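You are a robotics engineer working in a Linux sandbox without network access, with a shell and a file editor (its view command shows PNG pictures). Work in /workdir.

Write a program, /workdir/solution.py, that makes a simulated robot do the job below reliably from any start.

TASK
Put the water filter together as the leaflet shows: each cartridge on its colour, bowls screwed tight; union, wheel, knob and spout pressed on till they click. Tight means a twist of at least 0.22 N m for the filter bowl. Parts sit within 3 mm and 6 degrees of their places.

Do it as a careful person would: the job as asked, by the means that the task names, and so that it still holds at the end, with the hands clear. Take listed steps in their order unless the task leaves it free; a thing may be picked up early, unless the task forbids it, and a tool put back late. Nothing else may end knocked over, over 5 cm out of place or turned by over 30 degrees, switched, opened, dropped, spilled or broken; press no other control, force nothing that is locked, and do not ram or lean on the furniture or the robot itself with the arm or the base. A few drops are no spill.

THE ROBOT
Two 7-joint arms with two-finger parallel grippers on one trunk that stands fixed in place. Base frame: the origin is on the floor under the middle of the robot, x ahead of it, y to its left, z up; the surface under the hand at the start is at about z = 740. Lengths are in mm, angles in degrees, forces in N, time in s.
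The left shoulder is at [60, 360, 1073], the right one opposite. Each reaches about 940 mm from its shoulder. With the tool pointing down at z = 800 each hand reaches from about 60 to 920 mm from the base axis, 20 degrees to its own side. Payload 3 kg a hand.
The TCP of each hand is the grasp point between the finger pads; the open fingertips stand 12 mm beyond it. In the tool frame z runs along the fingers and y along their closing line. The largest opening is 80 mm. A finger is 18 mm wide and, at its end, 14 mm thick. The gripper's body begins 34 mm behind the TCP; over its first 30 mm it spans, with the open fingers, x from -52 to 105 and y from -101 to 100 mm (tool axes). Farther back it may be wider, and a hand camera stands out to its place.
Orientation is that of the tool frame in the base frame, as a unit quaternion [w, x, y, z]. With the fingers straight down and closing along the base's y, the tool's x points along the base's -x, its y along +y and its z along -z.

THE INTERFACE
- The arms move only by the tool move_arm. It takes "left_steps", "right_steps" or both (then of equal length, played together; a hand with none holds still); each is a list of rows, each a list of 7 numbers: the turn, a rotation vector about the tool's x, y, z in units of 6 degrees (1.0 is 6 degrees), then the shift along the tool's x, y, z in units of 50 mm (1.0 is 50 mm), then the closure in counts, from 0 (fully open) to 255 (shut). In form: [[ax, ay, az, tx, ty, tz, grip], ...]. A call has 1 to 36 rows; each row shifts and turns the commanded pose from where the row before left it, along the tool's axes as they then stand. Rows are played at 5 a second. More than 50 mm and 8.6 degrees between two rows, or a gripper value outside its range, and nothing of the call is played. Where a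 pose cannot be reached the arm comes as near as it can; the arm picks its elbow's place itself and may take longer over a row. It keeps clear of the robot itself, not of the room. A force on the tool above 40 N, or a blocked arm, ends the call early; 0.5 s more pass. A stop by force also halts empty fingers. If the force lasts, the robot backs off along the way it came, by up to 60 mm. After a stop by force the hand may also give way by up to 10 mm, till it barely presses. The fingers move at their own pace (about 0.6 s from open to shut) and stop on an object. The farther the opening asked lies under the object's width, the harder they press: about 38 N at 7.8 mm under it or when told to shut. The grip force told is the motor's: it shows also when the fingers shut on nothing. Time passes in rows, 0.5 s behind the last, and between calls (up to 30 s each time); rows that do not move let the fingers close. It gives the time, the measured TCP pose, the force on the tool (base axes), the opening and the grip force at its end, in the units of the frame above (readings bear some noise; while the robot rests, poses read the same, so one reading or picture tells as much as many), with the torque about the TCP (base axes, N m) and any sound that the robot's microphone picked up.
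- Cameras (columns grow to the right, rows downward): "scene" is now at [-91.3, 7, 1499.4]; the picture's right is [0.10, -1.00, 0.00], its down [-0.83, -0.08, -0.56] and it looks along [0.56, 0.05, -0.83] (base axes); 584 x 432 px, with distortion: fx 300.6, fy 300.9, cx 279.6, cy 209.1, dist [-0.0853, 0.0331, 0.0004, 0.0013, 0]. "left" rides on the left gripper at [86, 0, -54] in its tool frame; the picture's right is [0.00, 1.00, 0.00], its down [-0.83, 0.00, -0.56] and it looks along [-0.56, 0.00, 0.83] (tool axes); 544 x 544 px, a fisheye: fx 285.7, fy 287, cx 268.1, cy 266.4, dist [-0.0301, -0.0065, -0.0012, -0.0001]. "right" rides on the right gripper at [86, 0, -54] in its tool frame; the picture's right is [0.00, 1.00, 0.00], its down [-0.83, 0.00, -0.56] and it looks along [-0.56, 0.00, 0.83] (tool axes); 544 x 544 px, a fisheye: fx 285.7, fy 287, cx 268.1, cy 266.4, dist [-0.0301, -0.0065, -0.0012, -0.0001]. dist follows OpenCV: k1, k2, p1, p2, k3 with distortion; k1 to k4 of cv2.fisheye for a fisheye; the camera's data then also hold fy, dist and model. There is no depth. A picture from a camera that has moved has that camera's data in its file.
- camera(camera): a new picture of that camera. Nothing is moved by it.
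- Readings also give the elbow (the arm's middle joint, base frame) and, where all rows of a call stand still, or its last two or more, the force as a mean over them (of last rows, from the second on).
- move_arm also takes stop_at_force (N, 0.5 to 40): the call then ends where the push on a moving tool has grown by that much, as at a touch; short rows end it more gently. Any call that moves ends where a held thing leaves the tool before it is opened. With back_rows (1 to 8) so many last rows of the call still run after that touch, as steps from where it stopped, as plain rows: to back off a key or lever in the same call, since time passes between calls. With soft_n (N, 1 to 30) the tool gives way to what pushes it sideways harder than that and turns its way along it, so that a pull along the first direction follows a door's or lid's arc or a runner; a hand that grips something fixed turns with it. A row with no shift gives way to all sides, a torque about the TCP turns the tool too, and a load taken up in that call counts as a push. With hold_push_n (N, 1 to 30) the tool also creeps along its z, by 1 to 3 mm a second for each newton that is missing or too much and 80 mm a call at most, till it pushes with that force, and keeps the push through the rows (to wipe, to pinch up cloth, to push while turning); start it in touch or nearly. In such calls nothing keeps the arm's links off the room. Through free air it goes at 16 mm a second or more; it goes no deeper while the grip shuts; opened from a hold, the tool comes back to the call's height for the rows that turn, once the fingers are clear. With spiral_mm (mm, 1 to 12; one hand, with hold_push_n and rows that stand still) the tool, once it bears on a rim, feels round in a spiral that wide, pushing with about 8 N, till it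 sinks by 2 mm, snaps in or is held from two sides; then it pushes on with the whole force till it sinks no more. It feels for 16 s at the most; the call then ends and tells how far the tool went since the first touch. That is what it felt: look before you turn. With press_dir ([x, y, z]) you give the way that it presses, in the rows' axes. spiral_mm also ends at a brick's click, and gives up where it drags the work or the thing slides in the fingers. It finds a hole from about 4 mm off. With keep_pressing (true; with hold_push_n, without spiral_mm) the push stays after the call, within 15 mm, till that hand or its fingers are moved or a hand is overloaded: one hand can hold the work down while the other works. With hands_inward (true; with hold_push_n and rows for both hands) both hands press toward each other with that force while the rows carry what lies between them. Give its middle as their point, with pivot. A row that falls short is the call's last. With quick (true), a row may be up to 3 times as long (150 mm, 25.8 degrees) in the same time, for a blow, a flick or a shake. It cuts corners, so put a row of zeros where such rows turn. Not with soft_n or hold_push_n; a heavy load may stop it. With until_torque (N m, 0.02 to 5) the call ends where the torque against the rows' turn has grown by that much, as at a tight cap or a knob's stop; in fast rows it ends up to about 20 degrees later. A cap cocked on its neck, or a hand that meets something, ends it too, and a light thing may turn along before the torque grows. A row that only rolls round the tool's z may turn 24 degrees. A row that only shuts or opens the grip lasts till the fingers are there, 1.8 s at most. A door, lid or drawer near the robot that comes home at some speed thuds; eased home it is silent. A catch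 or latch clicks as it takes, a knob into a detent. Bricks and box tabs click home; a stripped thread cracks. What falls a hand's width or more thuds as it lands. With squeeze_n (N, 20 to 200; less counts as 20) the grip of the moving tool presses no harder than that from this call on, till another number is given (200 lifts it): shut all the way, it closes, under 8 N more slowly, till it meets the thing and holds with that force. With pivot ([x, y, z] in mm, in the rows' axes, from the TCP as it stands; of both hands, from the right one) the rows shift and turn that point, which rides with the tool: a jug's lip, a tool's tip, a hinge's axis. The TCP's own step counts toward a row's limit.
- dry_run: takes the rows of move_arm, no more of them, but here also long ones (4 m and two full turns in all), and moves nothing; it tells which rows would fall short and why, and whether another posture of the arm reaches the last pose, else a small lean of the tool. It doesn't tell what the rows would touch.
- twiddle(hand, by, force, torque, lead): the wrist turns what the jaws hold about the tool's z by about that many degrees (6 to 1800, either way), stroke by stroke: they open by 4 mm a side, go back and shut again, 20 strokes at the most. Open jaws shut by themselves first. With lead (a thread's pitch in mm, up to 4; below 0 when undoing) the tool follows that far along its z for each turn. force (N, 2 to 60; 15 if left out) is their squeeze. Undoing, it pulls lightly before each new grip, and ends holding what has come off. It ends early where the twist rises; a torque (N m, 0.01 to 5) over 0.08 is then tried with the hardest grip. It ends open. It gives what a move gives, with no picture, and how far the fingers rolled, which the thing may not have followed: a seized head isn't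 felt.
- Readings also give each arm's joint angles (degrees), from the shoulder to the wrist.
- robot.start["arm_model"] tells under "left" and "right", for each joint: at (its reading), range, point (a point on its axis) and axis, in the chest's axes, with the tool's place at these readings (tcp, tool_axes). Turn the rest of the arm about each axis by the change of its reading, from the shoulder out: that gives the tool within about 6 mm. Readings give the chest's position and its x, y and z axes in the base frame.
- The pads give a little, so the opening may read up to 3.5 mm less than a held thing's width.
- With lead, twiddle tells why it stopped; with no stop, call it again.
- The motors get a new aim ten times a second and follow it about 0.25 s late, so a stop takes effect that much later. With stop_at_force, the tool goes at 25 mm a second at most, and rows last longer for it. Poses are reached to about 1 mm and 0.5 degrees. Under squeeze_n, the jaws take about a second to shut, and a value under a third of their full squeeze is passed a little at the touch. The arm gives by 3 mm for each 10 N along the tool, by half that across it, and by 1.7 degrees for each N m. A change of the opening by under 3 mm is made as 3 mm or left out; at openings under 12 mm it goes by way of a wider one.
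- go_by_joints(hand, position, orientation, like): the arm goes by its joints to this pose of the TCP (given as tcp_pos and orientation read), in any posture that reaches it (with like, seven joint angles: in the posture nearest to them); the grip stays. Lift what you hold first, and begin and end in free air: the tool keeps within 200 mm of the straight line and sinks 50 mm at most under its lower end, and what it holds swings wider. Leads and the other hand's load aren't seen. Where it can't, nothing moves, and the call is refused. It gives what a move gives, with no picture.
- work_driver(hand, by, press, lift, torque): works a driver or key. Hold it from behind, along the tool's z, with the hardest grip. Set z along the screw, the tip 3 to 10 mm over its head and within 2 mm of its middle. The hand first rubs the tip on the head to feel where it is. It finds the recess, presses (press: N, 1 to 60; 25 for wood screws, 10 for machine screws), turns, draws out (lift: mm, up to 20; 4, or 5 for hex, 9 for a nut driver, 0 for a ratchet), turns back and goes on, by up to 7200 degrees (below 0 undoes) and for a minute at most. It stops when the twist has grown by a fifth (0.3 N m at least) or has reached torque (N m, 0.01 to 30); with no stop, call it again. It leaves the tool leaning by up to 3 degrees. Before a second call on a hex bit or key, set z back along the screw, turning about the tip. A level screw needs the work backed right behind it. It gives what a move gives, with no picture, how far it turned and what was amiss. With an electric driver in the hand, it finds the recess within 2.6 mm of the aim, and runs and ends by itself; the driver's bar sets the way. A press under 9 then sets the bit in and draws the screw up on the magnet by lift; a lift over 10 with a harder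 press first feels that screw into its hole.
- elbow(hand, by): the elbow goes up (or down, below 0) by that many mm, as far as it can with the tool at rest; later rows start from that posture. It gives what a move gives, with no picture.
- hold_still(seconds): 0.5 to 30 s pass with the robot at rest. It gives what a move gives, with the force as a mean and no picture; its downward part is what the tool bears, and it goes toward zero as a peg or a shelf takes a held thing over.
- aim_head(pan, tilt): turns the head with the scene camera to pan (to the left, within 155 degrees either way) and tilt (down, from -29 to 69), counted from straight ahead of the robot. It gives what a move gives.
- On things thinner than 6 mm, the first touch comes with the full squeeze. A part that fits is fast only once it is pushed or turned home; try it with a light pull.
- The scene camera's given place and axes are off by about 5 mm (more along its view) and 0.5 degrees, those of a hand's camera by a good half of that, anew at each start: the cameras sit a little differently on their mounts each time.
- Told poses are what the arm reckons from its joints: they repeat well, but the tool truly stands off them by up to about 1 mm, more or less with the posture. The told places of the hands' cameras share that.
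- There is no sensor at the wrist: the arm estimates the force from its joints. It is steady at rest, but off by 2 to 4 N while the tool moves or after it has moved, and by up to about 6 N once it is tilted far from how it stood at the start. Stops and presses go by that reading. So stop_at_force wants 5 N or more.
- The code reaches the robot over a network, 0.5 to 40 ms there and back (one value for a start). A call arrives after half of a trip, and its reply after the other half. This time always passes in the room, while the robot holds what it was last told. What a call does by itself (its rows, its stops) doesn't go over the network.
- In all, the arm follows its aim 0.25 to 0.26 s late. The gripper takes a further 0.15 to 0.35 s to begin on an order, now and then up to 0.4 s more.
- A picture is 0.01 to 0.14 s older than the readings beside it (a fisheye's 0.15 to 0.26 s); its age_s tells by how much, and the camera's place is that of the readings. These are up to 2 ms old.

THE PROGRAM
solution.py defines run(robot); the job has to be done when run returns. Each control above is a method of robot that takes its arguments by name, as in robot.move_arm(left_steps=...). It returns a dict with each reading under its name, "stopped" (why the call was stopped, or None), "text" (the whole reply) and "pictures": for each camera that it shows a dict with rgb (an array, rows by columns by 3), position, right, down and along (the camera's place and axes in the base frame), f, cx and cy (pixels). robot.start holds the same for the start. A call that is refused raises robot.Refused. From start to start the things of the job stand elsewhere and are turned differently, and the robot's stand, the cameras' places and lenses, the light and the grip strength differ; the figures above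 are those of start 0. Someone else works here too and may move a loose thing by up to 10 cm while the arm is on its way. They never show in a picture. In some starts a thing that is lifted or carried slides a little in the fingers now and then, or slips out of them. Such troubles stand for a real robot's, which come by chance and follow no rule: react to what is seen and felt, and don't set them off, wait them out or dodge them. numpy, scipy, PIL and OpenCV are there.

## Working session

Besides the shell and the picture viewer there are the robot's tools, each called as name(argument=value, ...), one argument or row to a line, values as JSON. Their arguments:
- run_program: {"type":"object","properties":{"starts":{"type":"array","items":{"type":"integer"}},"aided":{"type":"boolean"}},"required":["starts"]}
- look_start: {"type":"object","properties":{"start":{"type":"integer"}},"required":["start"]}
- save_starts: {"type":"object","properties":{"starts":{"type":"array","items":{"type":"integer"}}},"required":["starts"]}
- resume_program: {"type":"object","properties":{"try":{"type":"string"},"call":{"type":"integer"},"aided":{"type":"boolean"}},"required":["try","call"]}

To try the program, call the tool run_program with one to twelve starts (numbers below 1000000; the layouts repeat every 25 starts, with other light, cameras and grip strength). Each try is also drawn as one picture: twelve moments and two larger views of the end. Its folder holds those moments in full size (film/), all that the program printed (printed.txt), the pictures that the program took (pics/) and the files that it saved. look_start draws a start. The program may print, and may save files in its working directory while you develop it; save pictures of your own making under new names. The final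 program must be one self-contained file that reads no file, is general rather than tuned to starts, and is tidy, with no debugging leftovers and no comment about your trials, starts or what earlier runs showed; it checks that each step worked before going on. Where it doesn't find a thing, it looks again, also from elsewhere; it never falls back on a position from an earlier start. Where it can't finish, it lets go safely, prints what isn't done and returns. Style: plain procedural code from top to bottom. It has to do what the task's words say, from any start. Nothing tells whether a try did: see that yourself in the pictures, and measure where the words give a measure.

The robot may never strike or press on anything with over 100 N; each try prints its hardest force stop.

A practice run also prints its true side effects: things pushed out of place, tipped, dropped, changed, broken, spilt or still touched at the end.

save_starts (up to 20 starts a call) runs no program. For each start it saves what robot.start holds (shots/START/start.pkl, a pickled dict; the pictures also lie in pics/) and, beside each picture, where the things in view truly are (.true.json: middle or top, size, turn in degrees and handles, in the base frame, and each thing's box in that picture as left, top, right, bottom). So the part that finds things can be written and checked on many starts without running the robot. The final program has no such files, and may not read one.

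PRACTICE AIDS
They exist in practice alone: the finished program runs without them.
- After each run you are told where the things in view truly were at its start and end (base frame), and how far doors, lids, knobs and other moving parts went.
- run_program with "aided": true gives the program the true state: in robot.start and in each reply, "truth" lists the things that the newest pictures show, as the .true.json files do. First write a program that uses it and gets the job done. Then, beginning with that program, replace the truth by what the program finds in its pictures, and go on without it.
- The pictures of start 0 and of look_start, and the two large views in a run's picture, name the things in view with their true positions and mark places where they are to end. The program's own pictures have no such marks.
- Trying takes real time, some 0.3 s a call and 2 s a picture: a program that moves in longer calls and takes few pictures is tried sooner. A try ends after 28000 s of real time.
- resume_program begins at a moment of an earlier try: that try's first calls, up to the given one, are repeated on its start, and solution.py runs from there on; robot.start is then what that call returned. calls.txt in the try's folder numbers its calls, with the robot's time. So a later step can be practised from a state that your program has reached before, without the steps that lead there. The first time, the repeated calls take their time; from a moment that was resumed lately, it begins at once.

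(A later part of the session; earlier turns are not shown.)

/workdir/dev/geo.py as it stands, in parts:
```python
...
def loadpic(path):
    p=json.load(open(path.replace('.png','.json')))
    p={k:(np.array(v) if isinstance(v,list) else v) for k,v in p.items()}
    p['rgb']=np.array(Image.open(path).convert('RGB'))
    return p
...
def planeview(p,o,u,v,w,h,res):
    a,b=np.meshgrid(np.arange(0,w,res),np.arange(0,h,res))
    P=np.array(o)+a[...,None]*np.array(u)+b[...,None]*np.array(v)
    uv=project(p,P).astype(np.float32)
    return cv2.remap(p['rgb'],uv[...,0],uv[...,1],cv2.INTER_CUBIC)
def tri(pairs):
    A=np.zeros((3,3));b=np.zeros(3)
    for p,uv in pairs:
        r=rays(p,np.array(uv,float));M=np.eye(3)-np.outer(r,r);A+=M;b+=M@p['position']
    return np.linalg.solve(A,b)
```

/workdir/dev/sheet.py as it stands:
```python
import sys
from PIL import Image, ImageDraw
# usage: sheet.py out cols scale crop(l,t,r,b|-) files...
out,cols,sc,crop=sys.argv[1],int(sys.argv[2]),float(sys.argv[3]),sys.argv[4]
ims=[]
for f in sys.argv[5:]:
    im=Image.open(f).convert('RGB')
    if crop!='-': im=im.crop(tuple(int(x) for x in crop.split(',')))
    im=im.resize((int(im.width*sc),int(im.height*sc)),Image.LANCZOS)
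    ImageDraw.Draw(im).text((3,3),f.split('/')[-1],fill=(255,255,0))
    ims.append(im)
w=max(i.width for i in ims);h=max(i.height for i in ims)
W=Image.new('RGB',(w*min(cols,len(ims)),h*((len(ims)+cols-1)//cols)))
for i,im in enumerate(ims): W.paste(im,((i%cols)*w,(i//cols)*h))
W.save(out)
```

run_program(
  starts=[0],
)

```text
start 0: the program ran to its end; ended at 82 s after 81 calls; force stops 0; side effects: none; picture: runs/005_start0/film.png
truly, at the start (base frame, mm): filter base middle [435.0, 46.0, 770.0], turned 13.0 degrees; bowl seal middle [380.0, 313.0, 758.0], turned -90.0 degrees; sediment cartridge middle [439.0, 487.0, 790.0], turned 30.0 degrees; centring disc middle [264.0, 472.0, 751.0], turned 90.0 degrees; bowl seal middle [465.0, 313.0, 758.0], turned -90.0 degrees; carbon cartridge middle [589.0, 564.0, 759.0], turned -6.0 degrees; centring disc middle [253.0, 306.0, 751.0], turned 121.0 degrees; bowl seal middle [550.0, 313.0, 758.0], turned -90.0 degrees; mineral cartridge middle [446.0, 415.0, 790.0], turned 8.0 degrees; centring disc middle [593.0, 395.0, 759.0], turned 167.0 degrees; inlet strainer middle [608.0, 303.0, 756.0], turned 114.0 degrees; filter bowl middle [577.0, -206.0, 776.0], turned -103.0 degrees; filter bowl middle [435.0, -303.0, 776.0], turned 120.0 degrees; filter bowl middle [291.0, -168.0, 776.0], turned -32.0 degrees; hose union middle [364.0, 442.0, 764.0], turned -62.0 degrees; month wheel middle [483.0, -377.0, 753.0], turned 153.0 degrees
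truly, at the end (base frame, mm): filter base middle [435.0, 46.0, 770.0], turned 13.0 degrees; bowl seal middle [380.0, 313.0, 758.0], turned -90.0 degrees; sediment cartridge middle [439.0, 487.0, 790.0], turned 30.0 degrees; bowl seal middle [465.0, 313.0, 758.0], turned -90.0 degrees; carbon cartridge middle [589.0, 564.0, 759.0], turned -6.0 degrees; centring disc middle [253.0, 306.0, 751.0], turned 121.0 degrees; bowl seal middle [550.0, 313.0, 758.0], turned -90.0 degrees; mineral cartridge middle [446.0, 415.0, 790.0], turned 8.0 degrees; centring disc middle [593.0, 395.0, 759.0], turned 167.0 degrees; inlet strainer middle [608.0, 303.0, 756.0], turned 114.0 degrees; filter bowl middle [577.0, -206.0, 776.0], turned -103.0 degrees; filter bowl middle [435.0, -303.0, 776.0], turned 120.0 degrees; filter bowl middle [291.0, -168.0, 776.0], turned -32.0 degrees; month wheel middle [483.0, -377.0, 753.0], turned 153.0 degrees; flow knob middle [348.0, -237.0, 760.0], turned 69.0 degrees; swan spout middle [345.0, -295.0, 814.0], turned -90.0 degrees
9, 1.4] [56.9, -35.8, -49.7, 139.5, -28.3, 67.9, 24.3]
go left [ 480.  250. 1080.] err [ 0.4  0.4 -1.1] [ 0.23 -0.46 -0.11] None 57.3 [] [0.9, 0.4, 0.3] [6.7, -20.3, 7.3, 139.0, 3.1, 60.7, 12.2]
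go left [480.4 250.4 950. ] err [-0.6 -1.   0.3] [0.11 0.11 0.11] None 58.6 [] [-1.4, 0.5, -0.2] [6.5, -8.5, 8.3, 148.5, 2.2, 39.7, 13.0]
go left [440.6 313.  846.5] err [-0.4  0.4  0.1] [ 0.02 -0.15  0.34] None 59.9 [] [-0.4, 0.1, 1.5] [1.3, 0.7, 4.5, 163.9, -6.7, 7.4, 12.2]
go left [440.2 313.4 950. ] err [ 0.7 -0.3  0. ] [-0.01  0.24 -0.11] None 61.0 [] [-0.1, 0.2, -1.1] [3.5, -20.1, 4.1, 162.6, 0.8, 29.5, 6.6]
go left [452.8 291.9 846.5] err [ 0.3  0.1 -0.7] [-0.37 -0.13 -0.5 ] None 63.1 [] [0.5, 1.0, 0.8] [-12.1, 3.3, 20.4, 156.7, -27.1, 19.5, 94.3]
go left [453.1 292.  950. ] err [-0.9  0.2  0.7] [0.16 0.21 0.25] None 64.2 [] [-0.1, 1.4, -0.8] [-7.4, -16.3, 20.1, 156.4, -3.4, 36.8, 75.1]
go left [253.  281.6 839.5] err [48.6  3.  26.2] [ 1.14 -0.12  7.07] None 67.3 [] [0.6, -0.4, -0.4] [-32.0, -98.8, 95.1, 173.7, 89.2, 93.6, 56.4]
go left [301.6 284.6 950. ] err [ 0.2  0.4 -0.2] [-0.08  0.09  0.01] None 68.4 [] [0.5, -1.2, -2.0] [-33.0, -87.3, 69.2, 171.9, 62.3, 85.9, 57.6]
go left [264.  447.6 839.5] err [  33.2 -139.4   95.3] [ 0.75 -0.12  6.04] None 69.2 [] [1.5, -1.3, -0.5] [-37.7, -98.8, 75.7, 173.9, 70.2, 95.3, 51.3]
go left [297.2 308.2 950. ] err [ 0.1  0.  -0.1] [ 0.08  0.08 -0.01] None 69.9 [] [1.1, -0.4, -1.2] [-37.9, -95.8, 70.8, 173.2, 65.2, 93.1, 51.8]
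go left [583.6 303.  844.5] err [ 0.3 -0.8 -1.2] [0.13 0.32 0.22] None 72.6 [] [0.9, -0.1, 0.8] [-94.9, -69.5, 101.4, 129.9, 86.5, 62.8, -43.5]
go left [583.9 302.2 950. ] err [-0.2 -0.5  0.3] [-0.14 -0.23 -0.33] None 73.7 [] [0.3, 0.2, 0.2] [-89.5, -65.3, 87.3, 130.2, 74.3, 70.1, -39.3]
go left [570.1 386.6 847.5] err [ 0.  -0.2 -0.2] [-0.03  0.19 -0.09] None 75.8 [] [0.4, -0.7, 0.1] [-100.8, -70.3, 100.1, 133.0, 86.3, 62.8, -32.3]
go left [570.1 386.4 950. ] err [-0.7 -0.1  0.3] [0. 0. 0.] None 76.9 [] [-0.3, -0.1, -1.0] [-95.9, -66.9, 85.9, 133.1, 74.0, 70.3, -28.6]
go left [567.9 551.8 847.5] err [1.3 0.5 0.2] [0.12 0.07 0.25] None 78.4 [] [-0.2, -1.5, -0.2] [-123.9, -69.7, 101.5, 126.9, 85.2, 62.9, -39.4]
go left [569.2 552.3 950. ] err [-0.1 -0.2  0.1] [-0.05 -0.25  0.  ] None 79.7 [] [1.3, 0.0, 0.1] [-119.1, -66.4, 88.3, 127.0, 74.8, 70.6, -36.0]
go left [584.8 540.  847.5] err [-0.5 -0.1 -0.4] [-0.16  0.11 -0.56] None 81.6 [] [0.0, -1.0, 0.3] [-122.4, -76.3, 99.8, 122.4, 80.7, 67.1, 18.7]
```

```bash
cd /workdir; P=runs/005_start0/pics; ls $P | grep png | tr '\n' ' '; F=($(ls $P/*_right.png)); python3 dev/sheet.py pics/a.png 3 1.25 50,50,500,370 ${F[@]:5:9}; grep -n "go right" runs/005_start0/printed.txt | cut -c1-170 | head -20
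```

```text
000_left.png 000_right.png 000_scene.png 003_right.png 006_right.png 008_right.png 010_right.png 012_right.png 015_right.png 017_right.png 019_right.png 021_right.png 023_right.png 026_right.png 028_right.png 030_right.png 034_right.png 036_right.png 038_right.png 042_right.png 044_right.png 047_right.png 053_left.png 054_scene.png 057_left.png 058_scene.png 061_left.png 062_scene.png 068_left.png 072_left.png 075_left.png 079_left.png 082_left.png 086_left.png 089_left.png 093_left.png 2:go right [429.   46.  943.7] err [-1.  -0.2 -0.1] [ 0.23 -0.07  0.1 ] None 4.8 [] [-0.5, 0.4, 1.1] [32.6, 8.8, 16.1, 129.3, -11.4, 38.9, 57.2]
3:go right [430.4  42.1 943.7] err [0.7 0.1 0.5] [-0.24 -0.06 -0.16] None 6.5 [] [-0.7, 0.7, 0.6] [27.0, 8.0, 20.3, 131.3, -5.7, 35.3, 11.2]
4:go right [434.   40.1 943.7] err [ 0.4 -0.1 -0.9] [-0.22 -0.01 -0.32] None 8.1 [] [-0.5, 0.9, 1.3] [21.4, 8.9, 24.9, 130.4, -0.2, 36.7, -34.2]
5:go right [438.   40.8 943.7] err [-0.3  0.4  0.3] [0.33 0.13 0.3 ] None 9.7 [] [-0.2, 0.9, -0.1] [16.9, 10.8, 29.0, 127.4, 0.6, 41.3, -74.8]
6:go right [353.4 -15.6 892. ] err [-0.2 -0.8  0.3] [ 0.07 -0.23  0.11] None 10.8 [] [-0.5, 2.2, -0.7] [12.7, 2.1, 35.0, 148.3, 31.0, 28.4, -99.6]
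7:go right [450.8   6.9 892. ] err [0.3 0.1 0.4] [-0.07  0.24 -0.03] None 11.9 [] [-0.4, 0.2, 1.0] [11.8, 15.2, 28.6, 131.7, 15.4, 33.3, -93.4]
8:go right [528.8  24.9 892. ] err [-0.8  0.7 -0.4] [-0.24  0.2  -0.1 ] None 12.8 [] [0.7, 0.5, 0.3] [13.0, 25.4, 24.6, 116.1, 8.6, 39.5, -91.3]
9:go right [346.  -18.3 892. ] err [ 0.4  0.3 -0.3] [ 0.04 -0.24  0.08] None 14.5 [] [-0.4, 2.0, 1.2] [14.2, 0.2, 36.4, 152.1, 36.4, 20.8, -82.7]
10:go right [443.4   4.2 892. ] err [ 0.5 -0.3 -0.8] [ 0.09  0.02 -0.  ] None 15.7 [] [1.1, 1.6, -0.9] [12.7, 12.8, 29.0, 137.0, 18.2, 24.6, -75.4]
11:go right [521.4  22.2 892. ] err [-0.3 -0.3  0.5] [-0.31 -0.1  -0.03] None 16.6 [] [-0.6, 0.1, 0.7] [13.6, 22.4, 24.4, 122.1, 10.6, 31.1, -73.1]
12:go right [334.3 -17.3 892. ] err [-0.3  0.4 -0.6] [ 0.24 -0.14  0.21] None 18.2 [] [1.2, 1.1, 0.4] [22.3, -1.2, 32.9, 157.2, 29.6, 9.2, -43.3]
13:go right [431.8   5.2 892. ] err [0.4 0.4 0.5] [-0.02 -0.01 -0.01] None 19.4 [] [0.8, 1.4, -0.4] [19.0, 10.2, 25.1, 142.5, 11.6, 14.1, -37.7]
14:go right [509.7  23.2 892. ] err [-0.9 -0.  -0.8] [-0.13  0.34 -0.09] None 20.3 [] [1.0, 0.6, 2.9] [19.3, 19.3, 20.3, 128.5, 5.2, 20.0, -37.0]
15:go right [ 430.    0. 1000.] err [-0.7  0.3 -0.1] [-0.11 -0.46 -0.11] None 22.6 [] [0.2, 0.2, -1.2] [32.5, -0.6, 11.9, 130.6, -0.1, 49.6, 44.4]
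16:go right [453.5  46.  915.4] err [ 0.6  0.6 -0.2] [-0.    0.43 -0.11] None 23.7 [] [-0.5, -0.4, -0.1] [37.3, 15.3, 8.7, 123.8, -4.2, 40.8, 48.7]
17:go right [449.2  34.1 915.4] err [ 0. -1. -0.] [-0.17 -0.16  0.6 ] None 25.4 [] [0.0, 0.5, 0.6] [41.8, 13.3, 3.7, 126.5, -2.9, 40.0, 88.3]
18:go right [438.2  27.8 915.4] err [ 0.1 -0.4  0.1] [-0.11  0.34 -0.14] None 27.1 [] [0.5, 1.0, 0.2] [77.7, 14.0, -31.9, 128.2, 10.3, 40.7, 118.6]
19:go right [ 430. -100. 1050.] err [-0.2  1.3  0. ] [ 0.34 -0.11 -0.46] None 29.6 [] [0.9, -1.0, -0.2] [74.0, -18.5, -36.9, 137.8, -13.4, 58.1, 45.1]
20:go right [ 392.5 -277.7  990. ] err [0.1 0.6 0. ] [0.01 0.24 0.47] None 32.3 [] [-0.6, 1.1, 0.6] [42.5, -31.8, -25.0, 159.5, -28.9, 55.7, 119.2]
21:go right [ 367.1 -292.4  990. ] err [-0.5  0.3 -0.1] [ 0.06 -0.15 -0.4 ] None 34.1 [] [-1.3, -0.2, -1.0] [43.9, -45.7, -30.9, 168.2, -39.7, 54.2, 83.9]
```

View /workdir/pics/a.png

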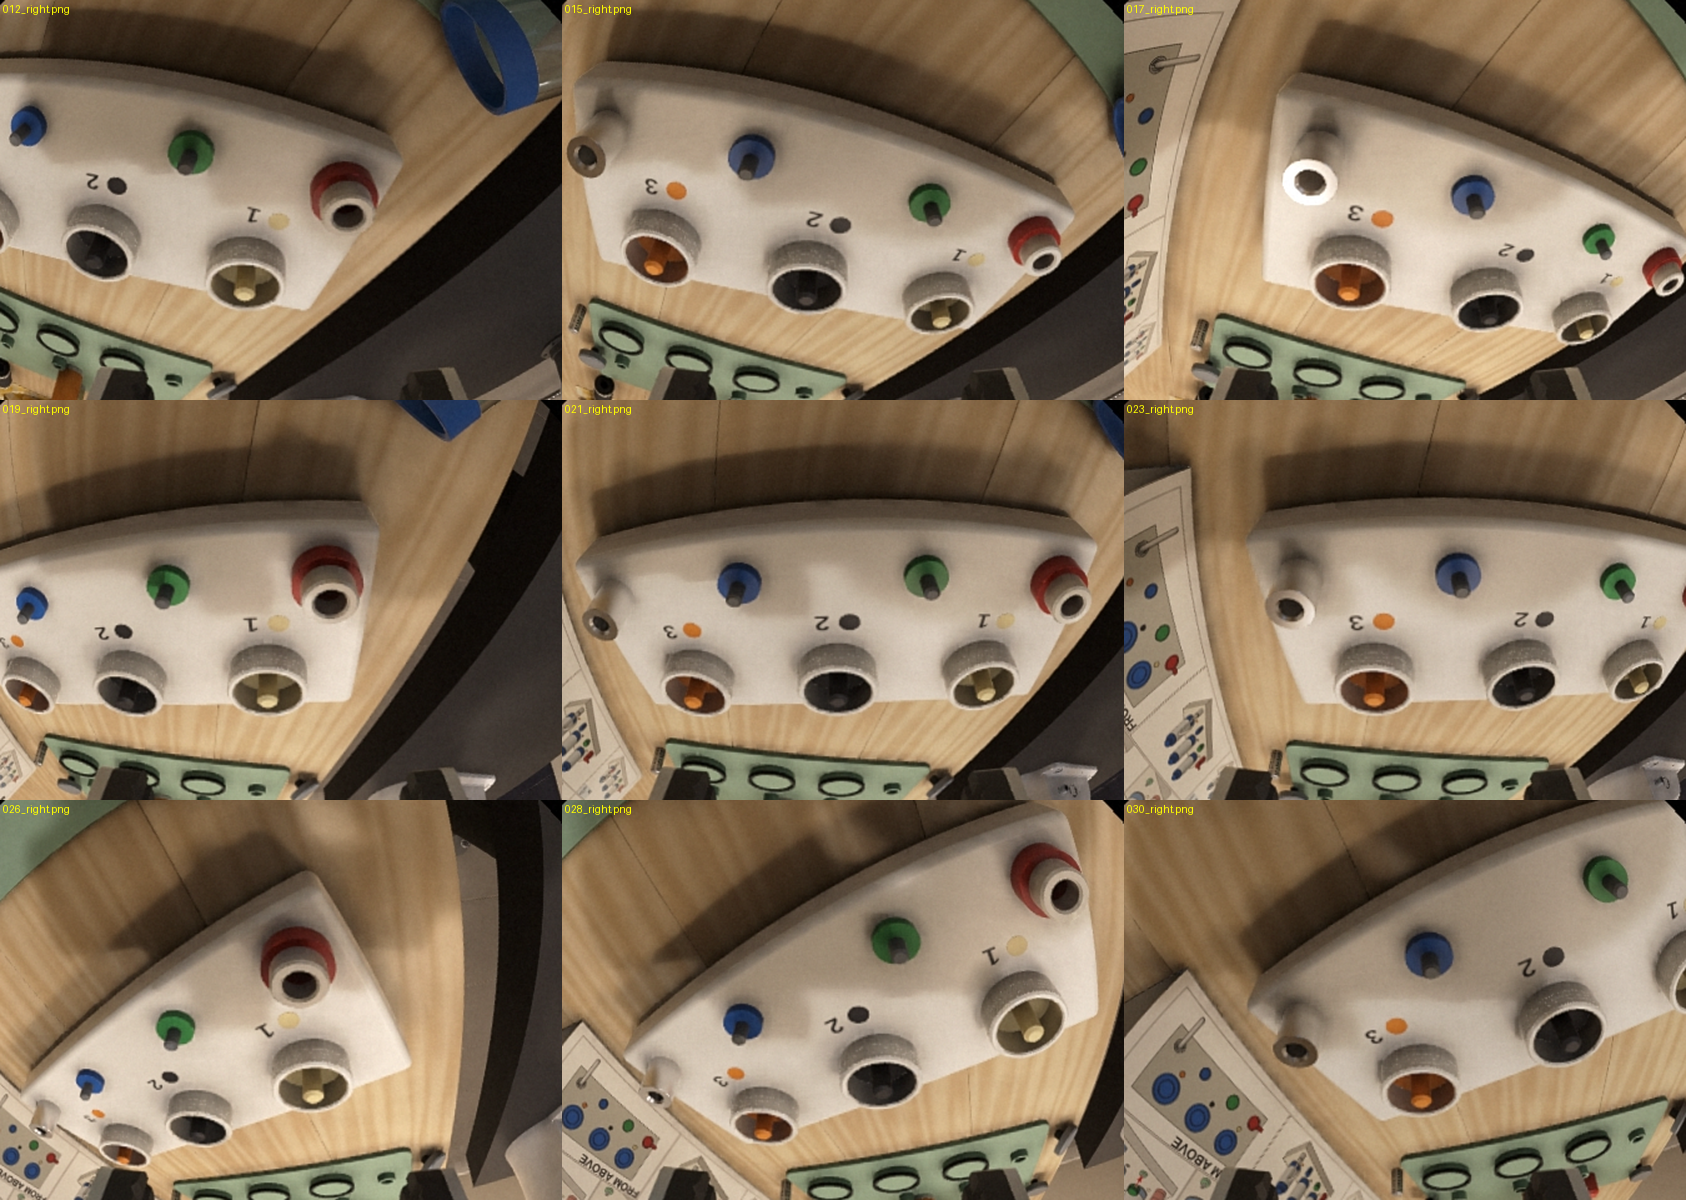

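```bash
cd /workdir; P=runs/005_start0/pics; python3 - <<'E'
from PIL import Image
P='runs/005_start0/pics/'
W=Image.new('RGB',(1632,1088))
for i,f in enumerate(['053_left','057_left','061_left','042_right','044_right','047_right']):
    im=Image.open(P+f+'.png').rotate(180)
    W.paste(im,((i%3)*544,(i//3)*544))
W.save('pics/a.png')
W=Image.new('RGB',(1500,1000))
for i,f in enumerate(['068','072','075','082','086','093']):
    im=Image.open(P+f+'_left.png').crop((188,186,348,346)).rotate(180).resize((500,500),Image.LANCZOS)
    W.paste(im,((i%3)*500,(i//3)*500))
W.save('pics/b.png')
E
```

```text
(no output)
```

View /workdir/pics/a.png

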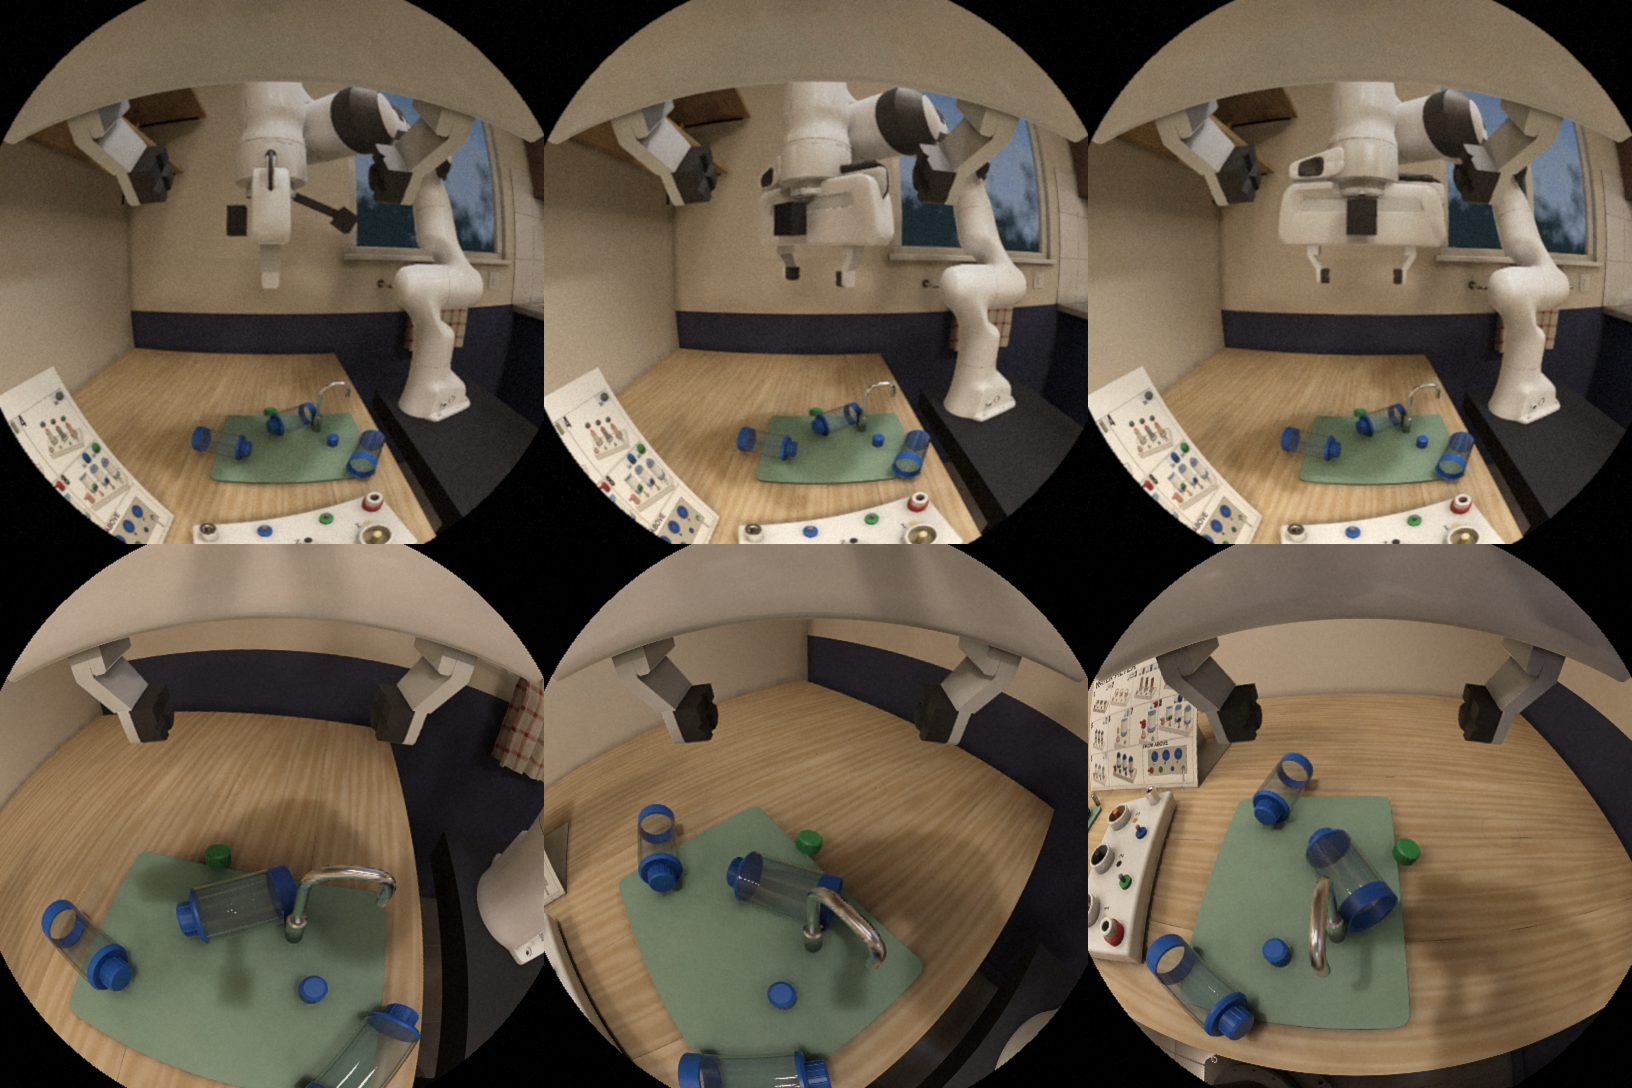

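View /workdir/pics/b.png

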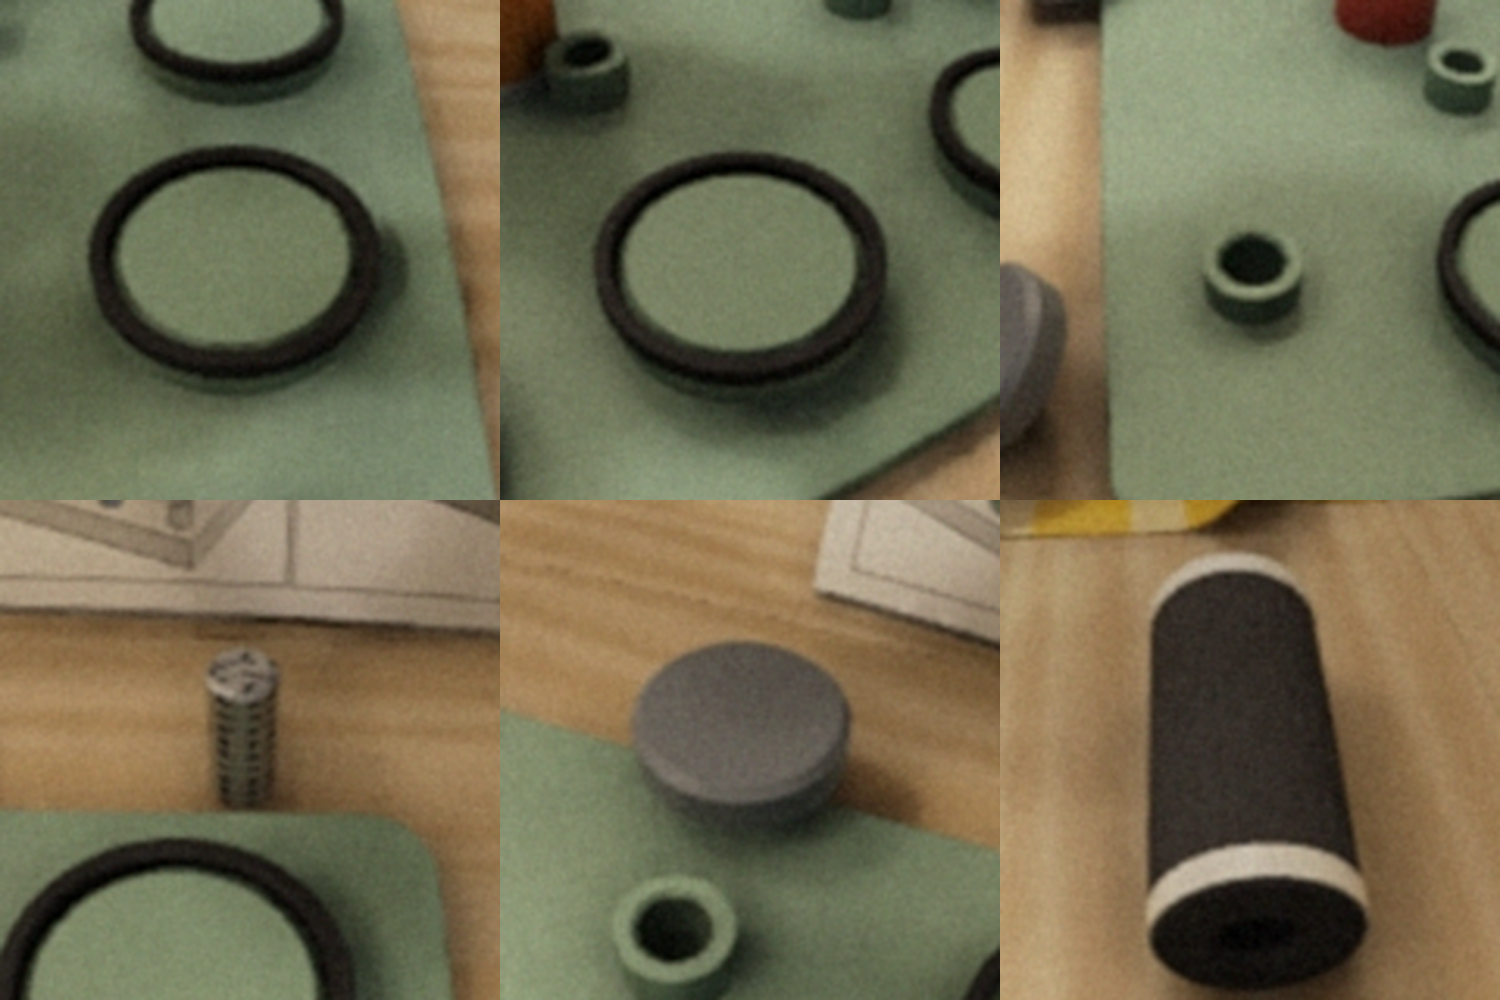

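```bash
cd /workdir; grep -n "1130" runs/005_start0/printed.txt | cut -c1-190; cat >> dev/geo.py <<'E'
def gridded(img,x0,y0,res,step,sx=1,sy=1,lab=2):
    img=np.ascontiguousarray(img); h,w=img.shape[:2]; ov=img.copy()
    for k in range(-200,200):
        c=int(round((k*step-x0)*sx/res))
        if 0<=c<w:
            cv2.line(ov,(c,0),(c,h),(0,255,255),1)
            if k%lab==0: cv2.putText(img,str(k*step),(c+1,10),0,.35,(255,255,0),1); cv2.putText(ov,str(k*step),(c+1,10),0,.35,(255,255,0),1)
        r=int(round((k*step-y0)*sy/res))
        if 0<=r<h:
            cv2.line(ov,(0,r),(w,r),(0,255,255),1)
            if k%lab==0: cv2.putText(img,str(k*step),(1,r-1),0,.35,(255,255,0),1); cv2.putText(ov,str(k*step),(1,r-1),0,.35,(255,255,0),1)
    return cv2.addWeighted(img,.7,ov,.3,0)
E
python3 -c "
import sys; sys.path.insert(0,'dev')
from geo import *
P='runs/005_start0/pics/'
T=np.array([480,-100,1130.])
a=planeview(loadpic(P+'053_left.png'),T+[150,0,260],[-1,0,0],[0,0,-1],300,290,.4)
b=planeview(loadpic(P+'061_left.png'),T+[150,0,260],[-1,0,0],[0,0,-1],300,290,.4)
Image.fromarray(np.hstack([gridded(a,-150,-260,.4,20),gridded(b,-150,-260,.4,20)])).save('pics/a.png')
"
```

```text
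25:go right [ 480. -100. 1130.] err [ 0.4  0.5 -0.2] [-0.23  0.   -0.23] None 42.3 [] [-1.7, 0.5, 0.3] [82.0, -16.9, -45.8, 122.3, -12.7, 70.0, 41.7]
27:go right [ 480. -100. 1130.] err [ 0.1 -0.2 -0.4] [ 0.17  0.19 -0.03] None 47.3 [] [0.4, 0.5, 0.7] [89.7, -19.5, -52.2, 122.1, -16.3, 71.1, -0.4]
29:go right [ 480. -100. 1130.] err [0.  1.2 0.9] [ 0.    0.32 -0.32] None 49.8 [] [-0.9, 1.3, 0.8] [99.1, -24.3, -59.1, 121.5, -21.9, 73.0, -41.1]
```

View /workdir/pics/a.png

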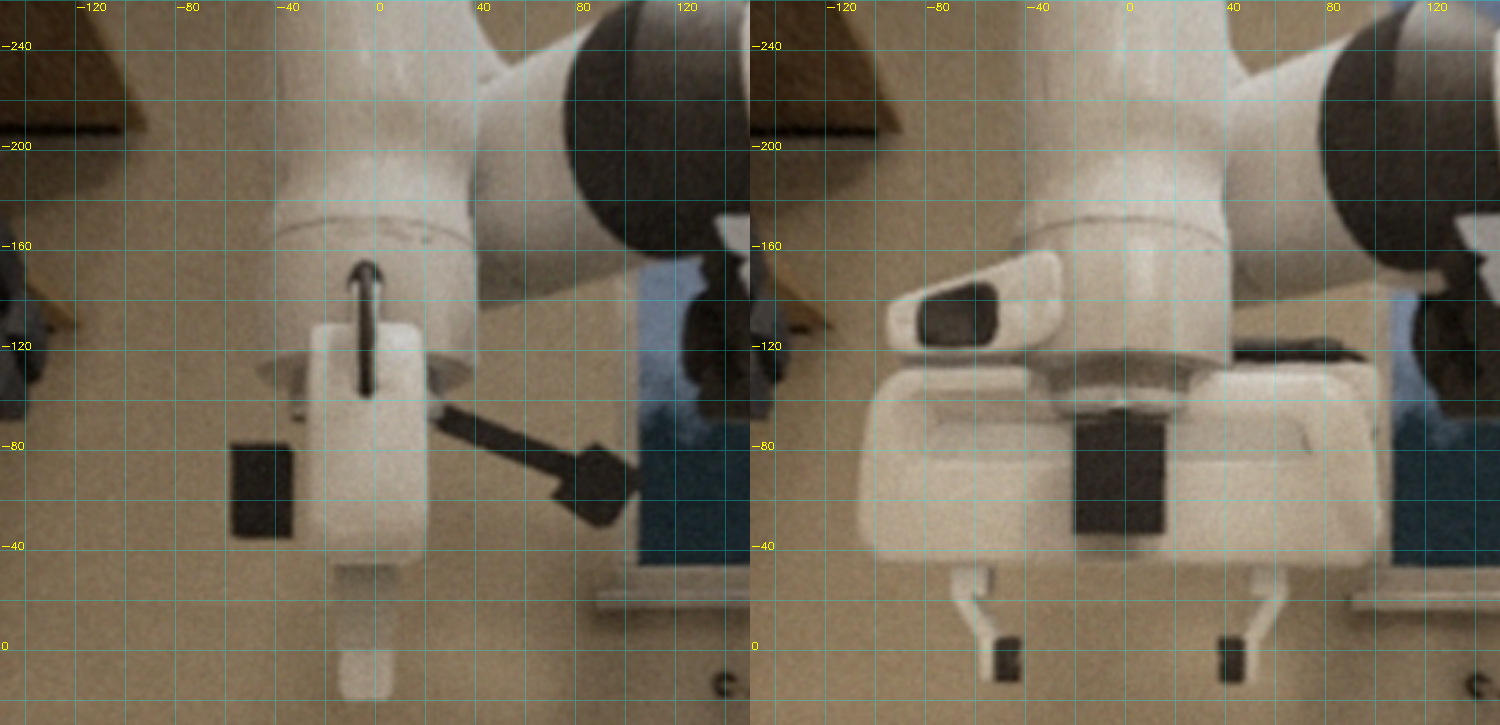

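```bash
cd /workdir
python3 -c "
import sys; sys.path.insert(0,'dev')
from geo import *
import glob
P='runs/005_start0/pics/'
c,s=np.cos(np.radians(13)),np.sin(np.radians(13)); u=np.array([c,s,0]);v=np.array([-s,c,0]);B=np.array([435,46,740.])
pics={n:loadpic(P+n+'_right.png') for n in '003 006 008 010 012 015 017 019 021 023 026 028 030 034 036 038'.split()}
f=lambda i,x,y:(50+(x-562.5*(i%3))/1.25,50+(y-400*(i//3))/1.25)
N='012 015 017 019 021 023 026 028 030'.split()
def T(*obs):
    X=tri([(pics[N[i]],f(i,x,y)) for i,x,y in obs]); return np.array([(X-B)@u,(X-B)@v,X[2]-740]).round(1)
print('inlet top',T((0,348,214),(3,329,601),(6,298,985),(7,1064,891)))
print('green top',T((0,187,169),(3,166,602),(6,173,1043),(7,898,957),(8,1620,892)))
print('blue top',T((1,745,172),(2,1476,214),(5,1460,594),(8,1431,972)))
print('socket',T((1,587,155),(2,1310,182),(5,1290,608),(8,1295,1051)))
print('peg1',T((0,245,291),(3,268,699),(6,312,1092),(7,1032,1033)))
print('peg3',T((1,654,266),(2,1348,293),(5,1374,699),(8,1421,1096)))
print('rim1',T((0,246,284),(3,267,692),(6,311,1087),(7,1026,1026)))
print('dot1',T((0,278,220),(3,278,623),(6,289,1020),(7,1016,945)))
print('dot2',T((0,117,185),(1,840,225),(4,849,622),(8,1553,957)))
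print('dot3',T((1,677,190),(2,1382,218),(5,1383,621),(8,1396,1026)))
a=planeview(pics['034'],B-u*160+v*80+[0,0,25],u,-v,320,160,.22)
Image.fromarray(gridded(a,-160,80,.22,10,1,-1)).save('pics/a.png')
"
```

```text
inlet top [-125.8  -40.9   59.6]
green top [-47.5 -35.9  48. ]
blue top [ 48.1 -40.9  55. ]
socket [124.8 -42.3  61.9]
peg1 [-94.2  31.3  59.2]
peg3 [94.1 30.3 59.7]
rim1 [-93.6  30.8  54.6]
dot1 [-102.3   -7.8   37.3]
dot2 [-8.7  5.  20.3]
dot3 [85.8 -9.7 37.9]
```

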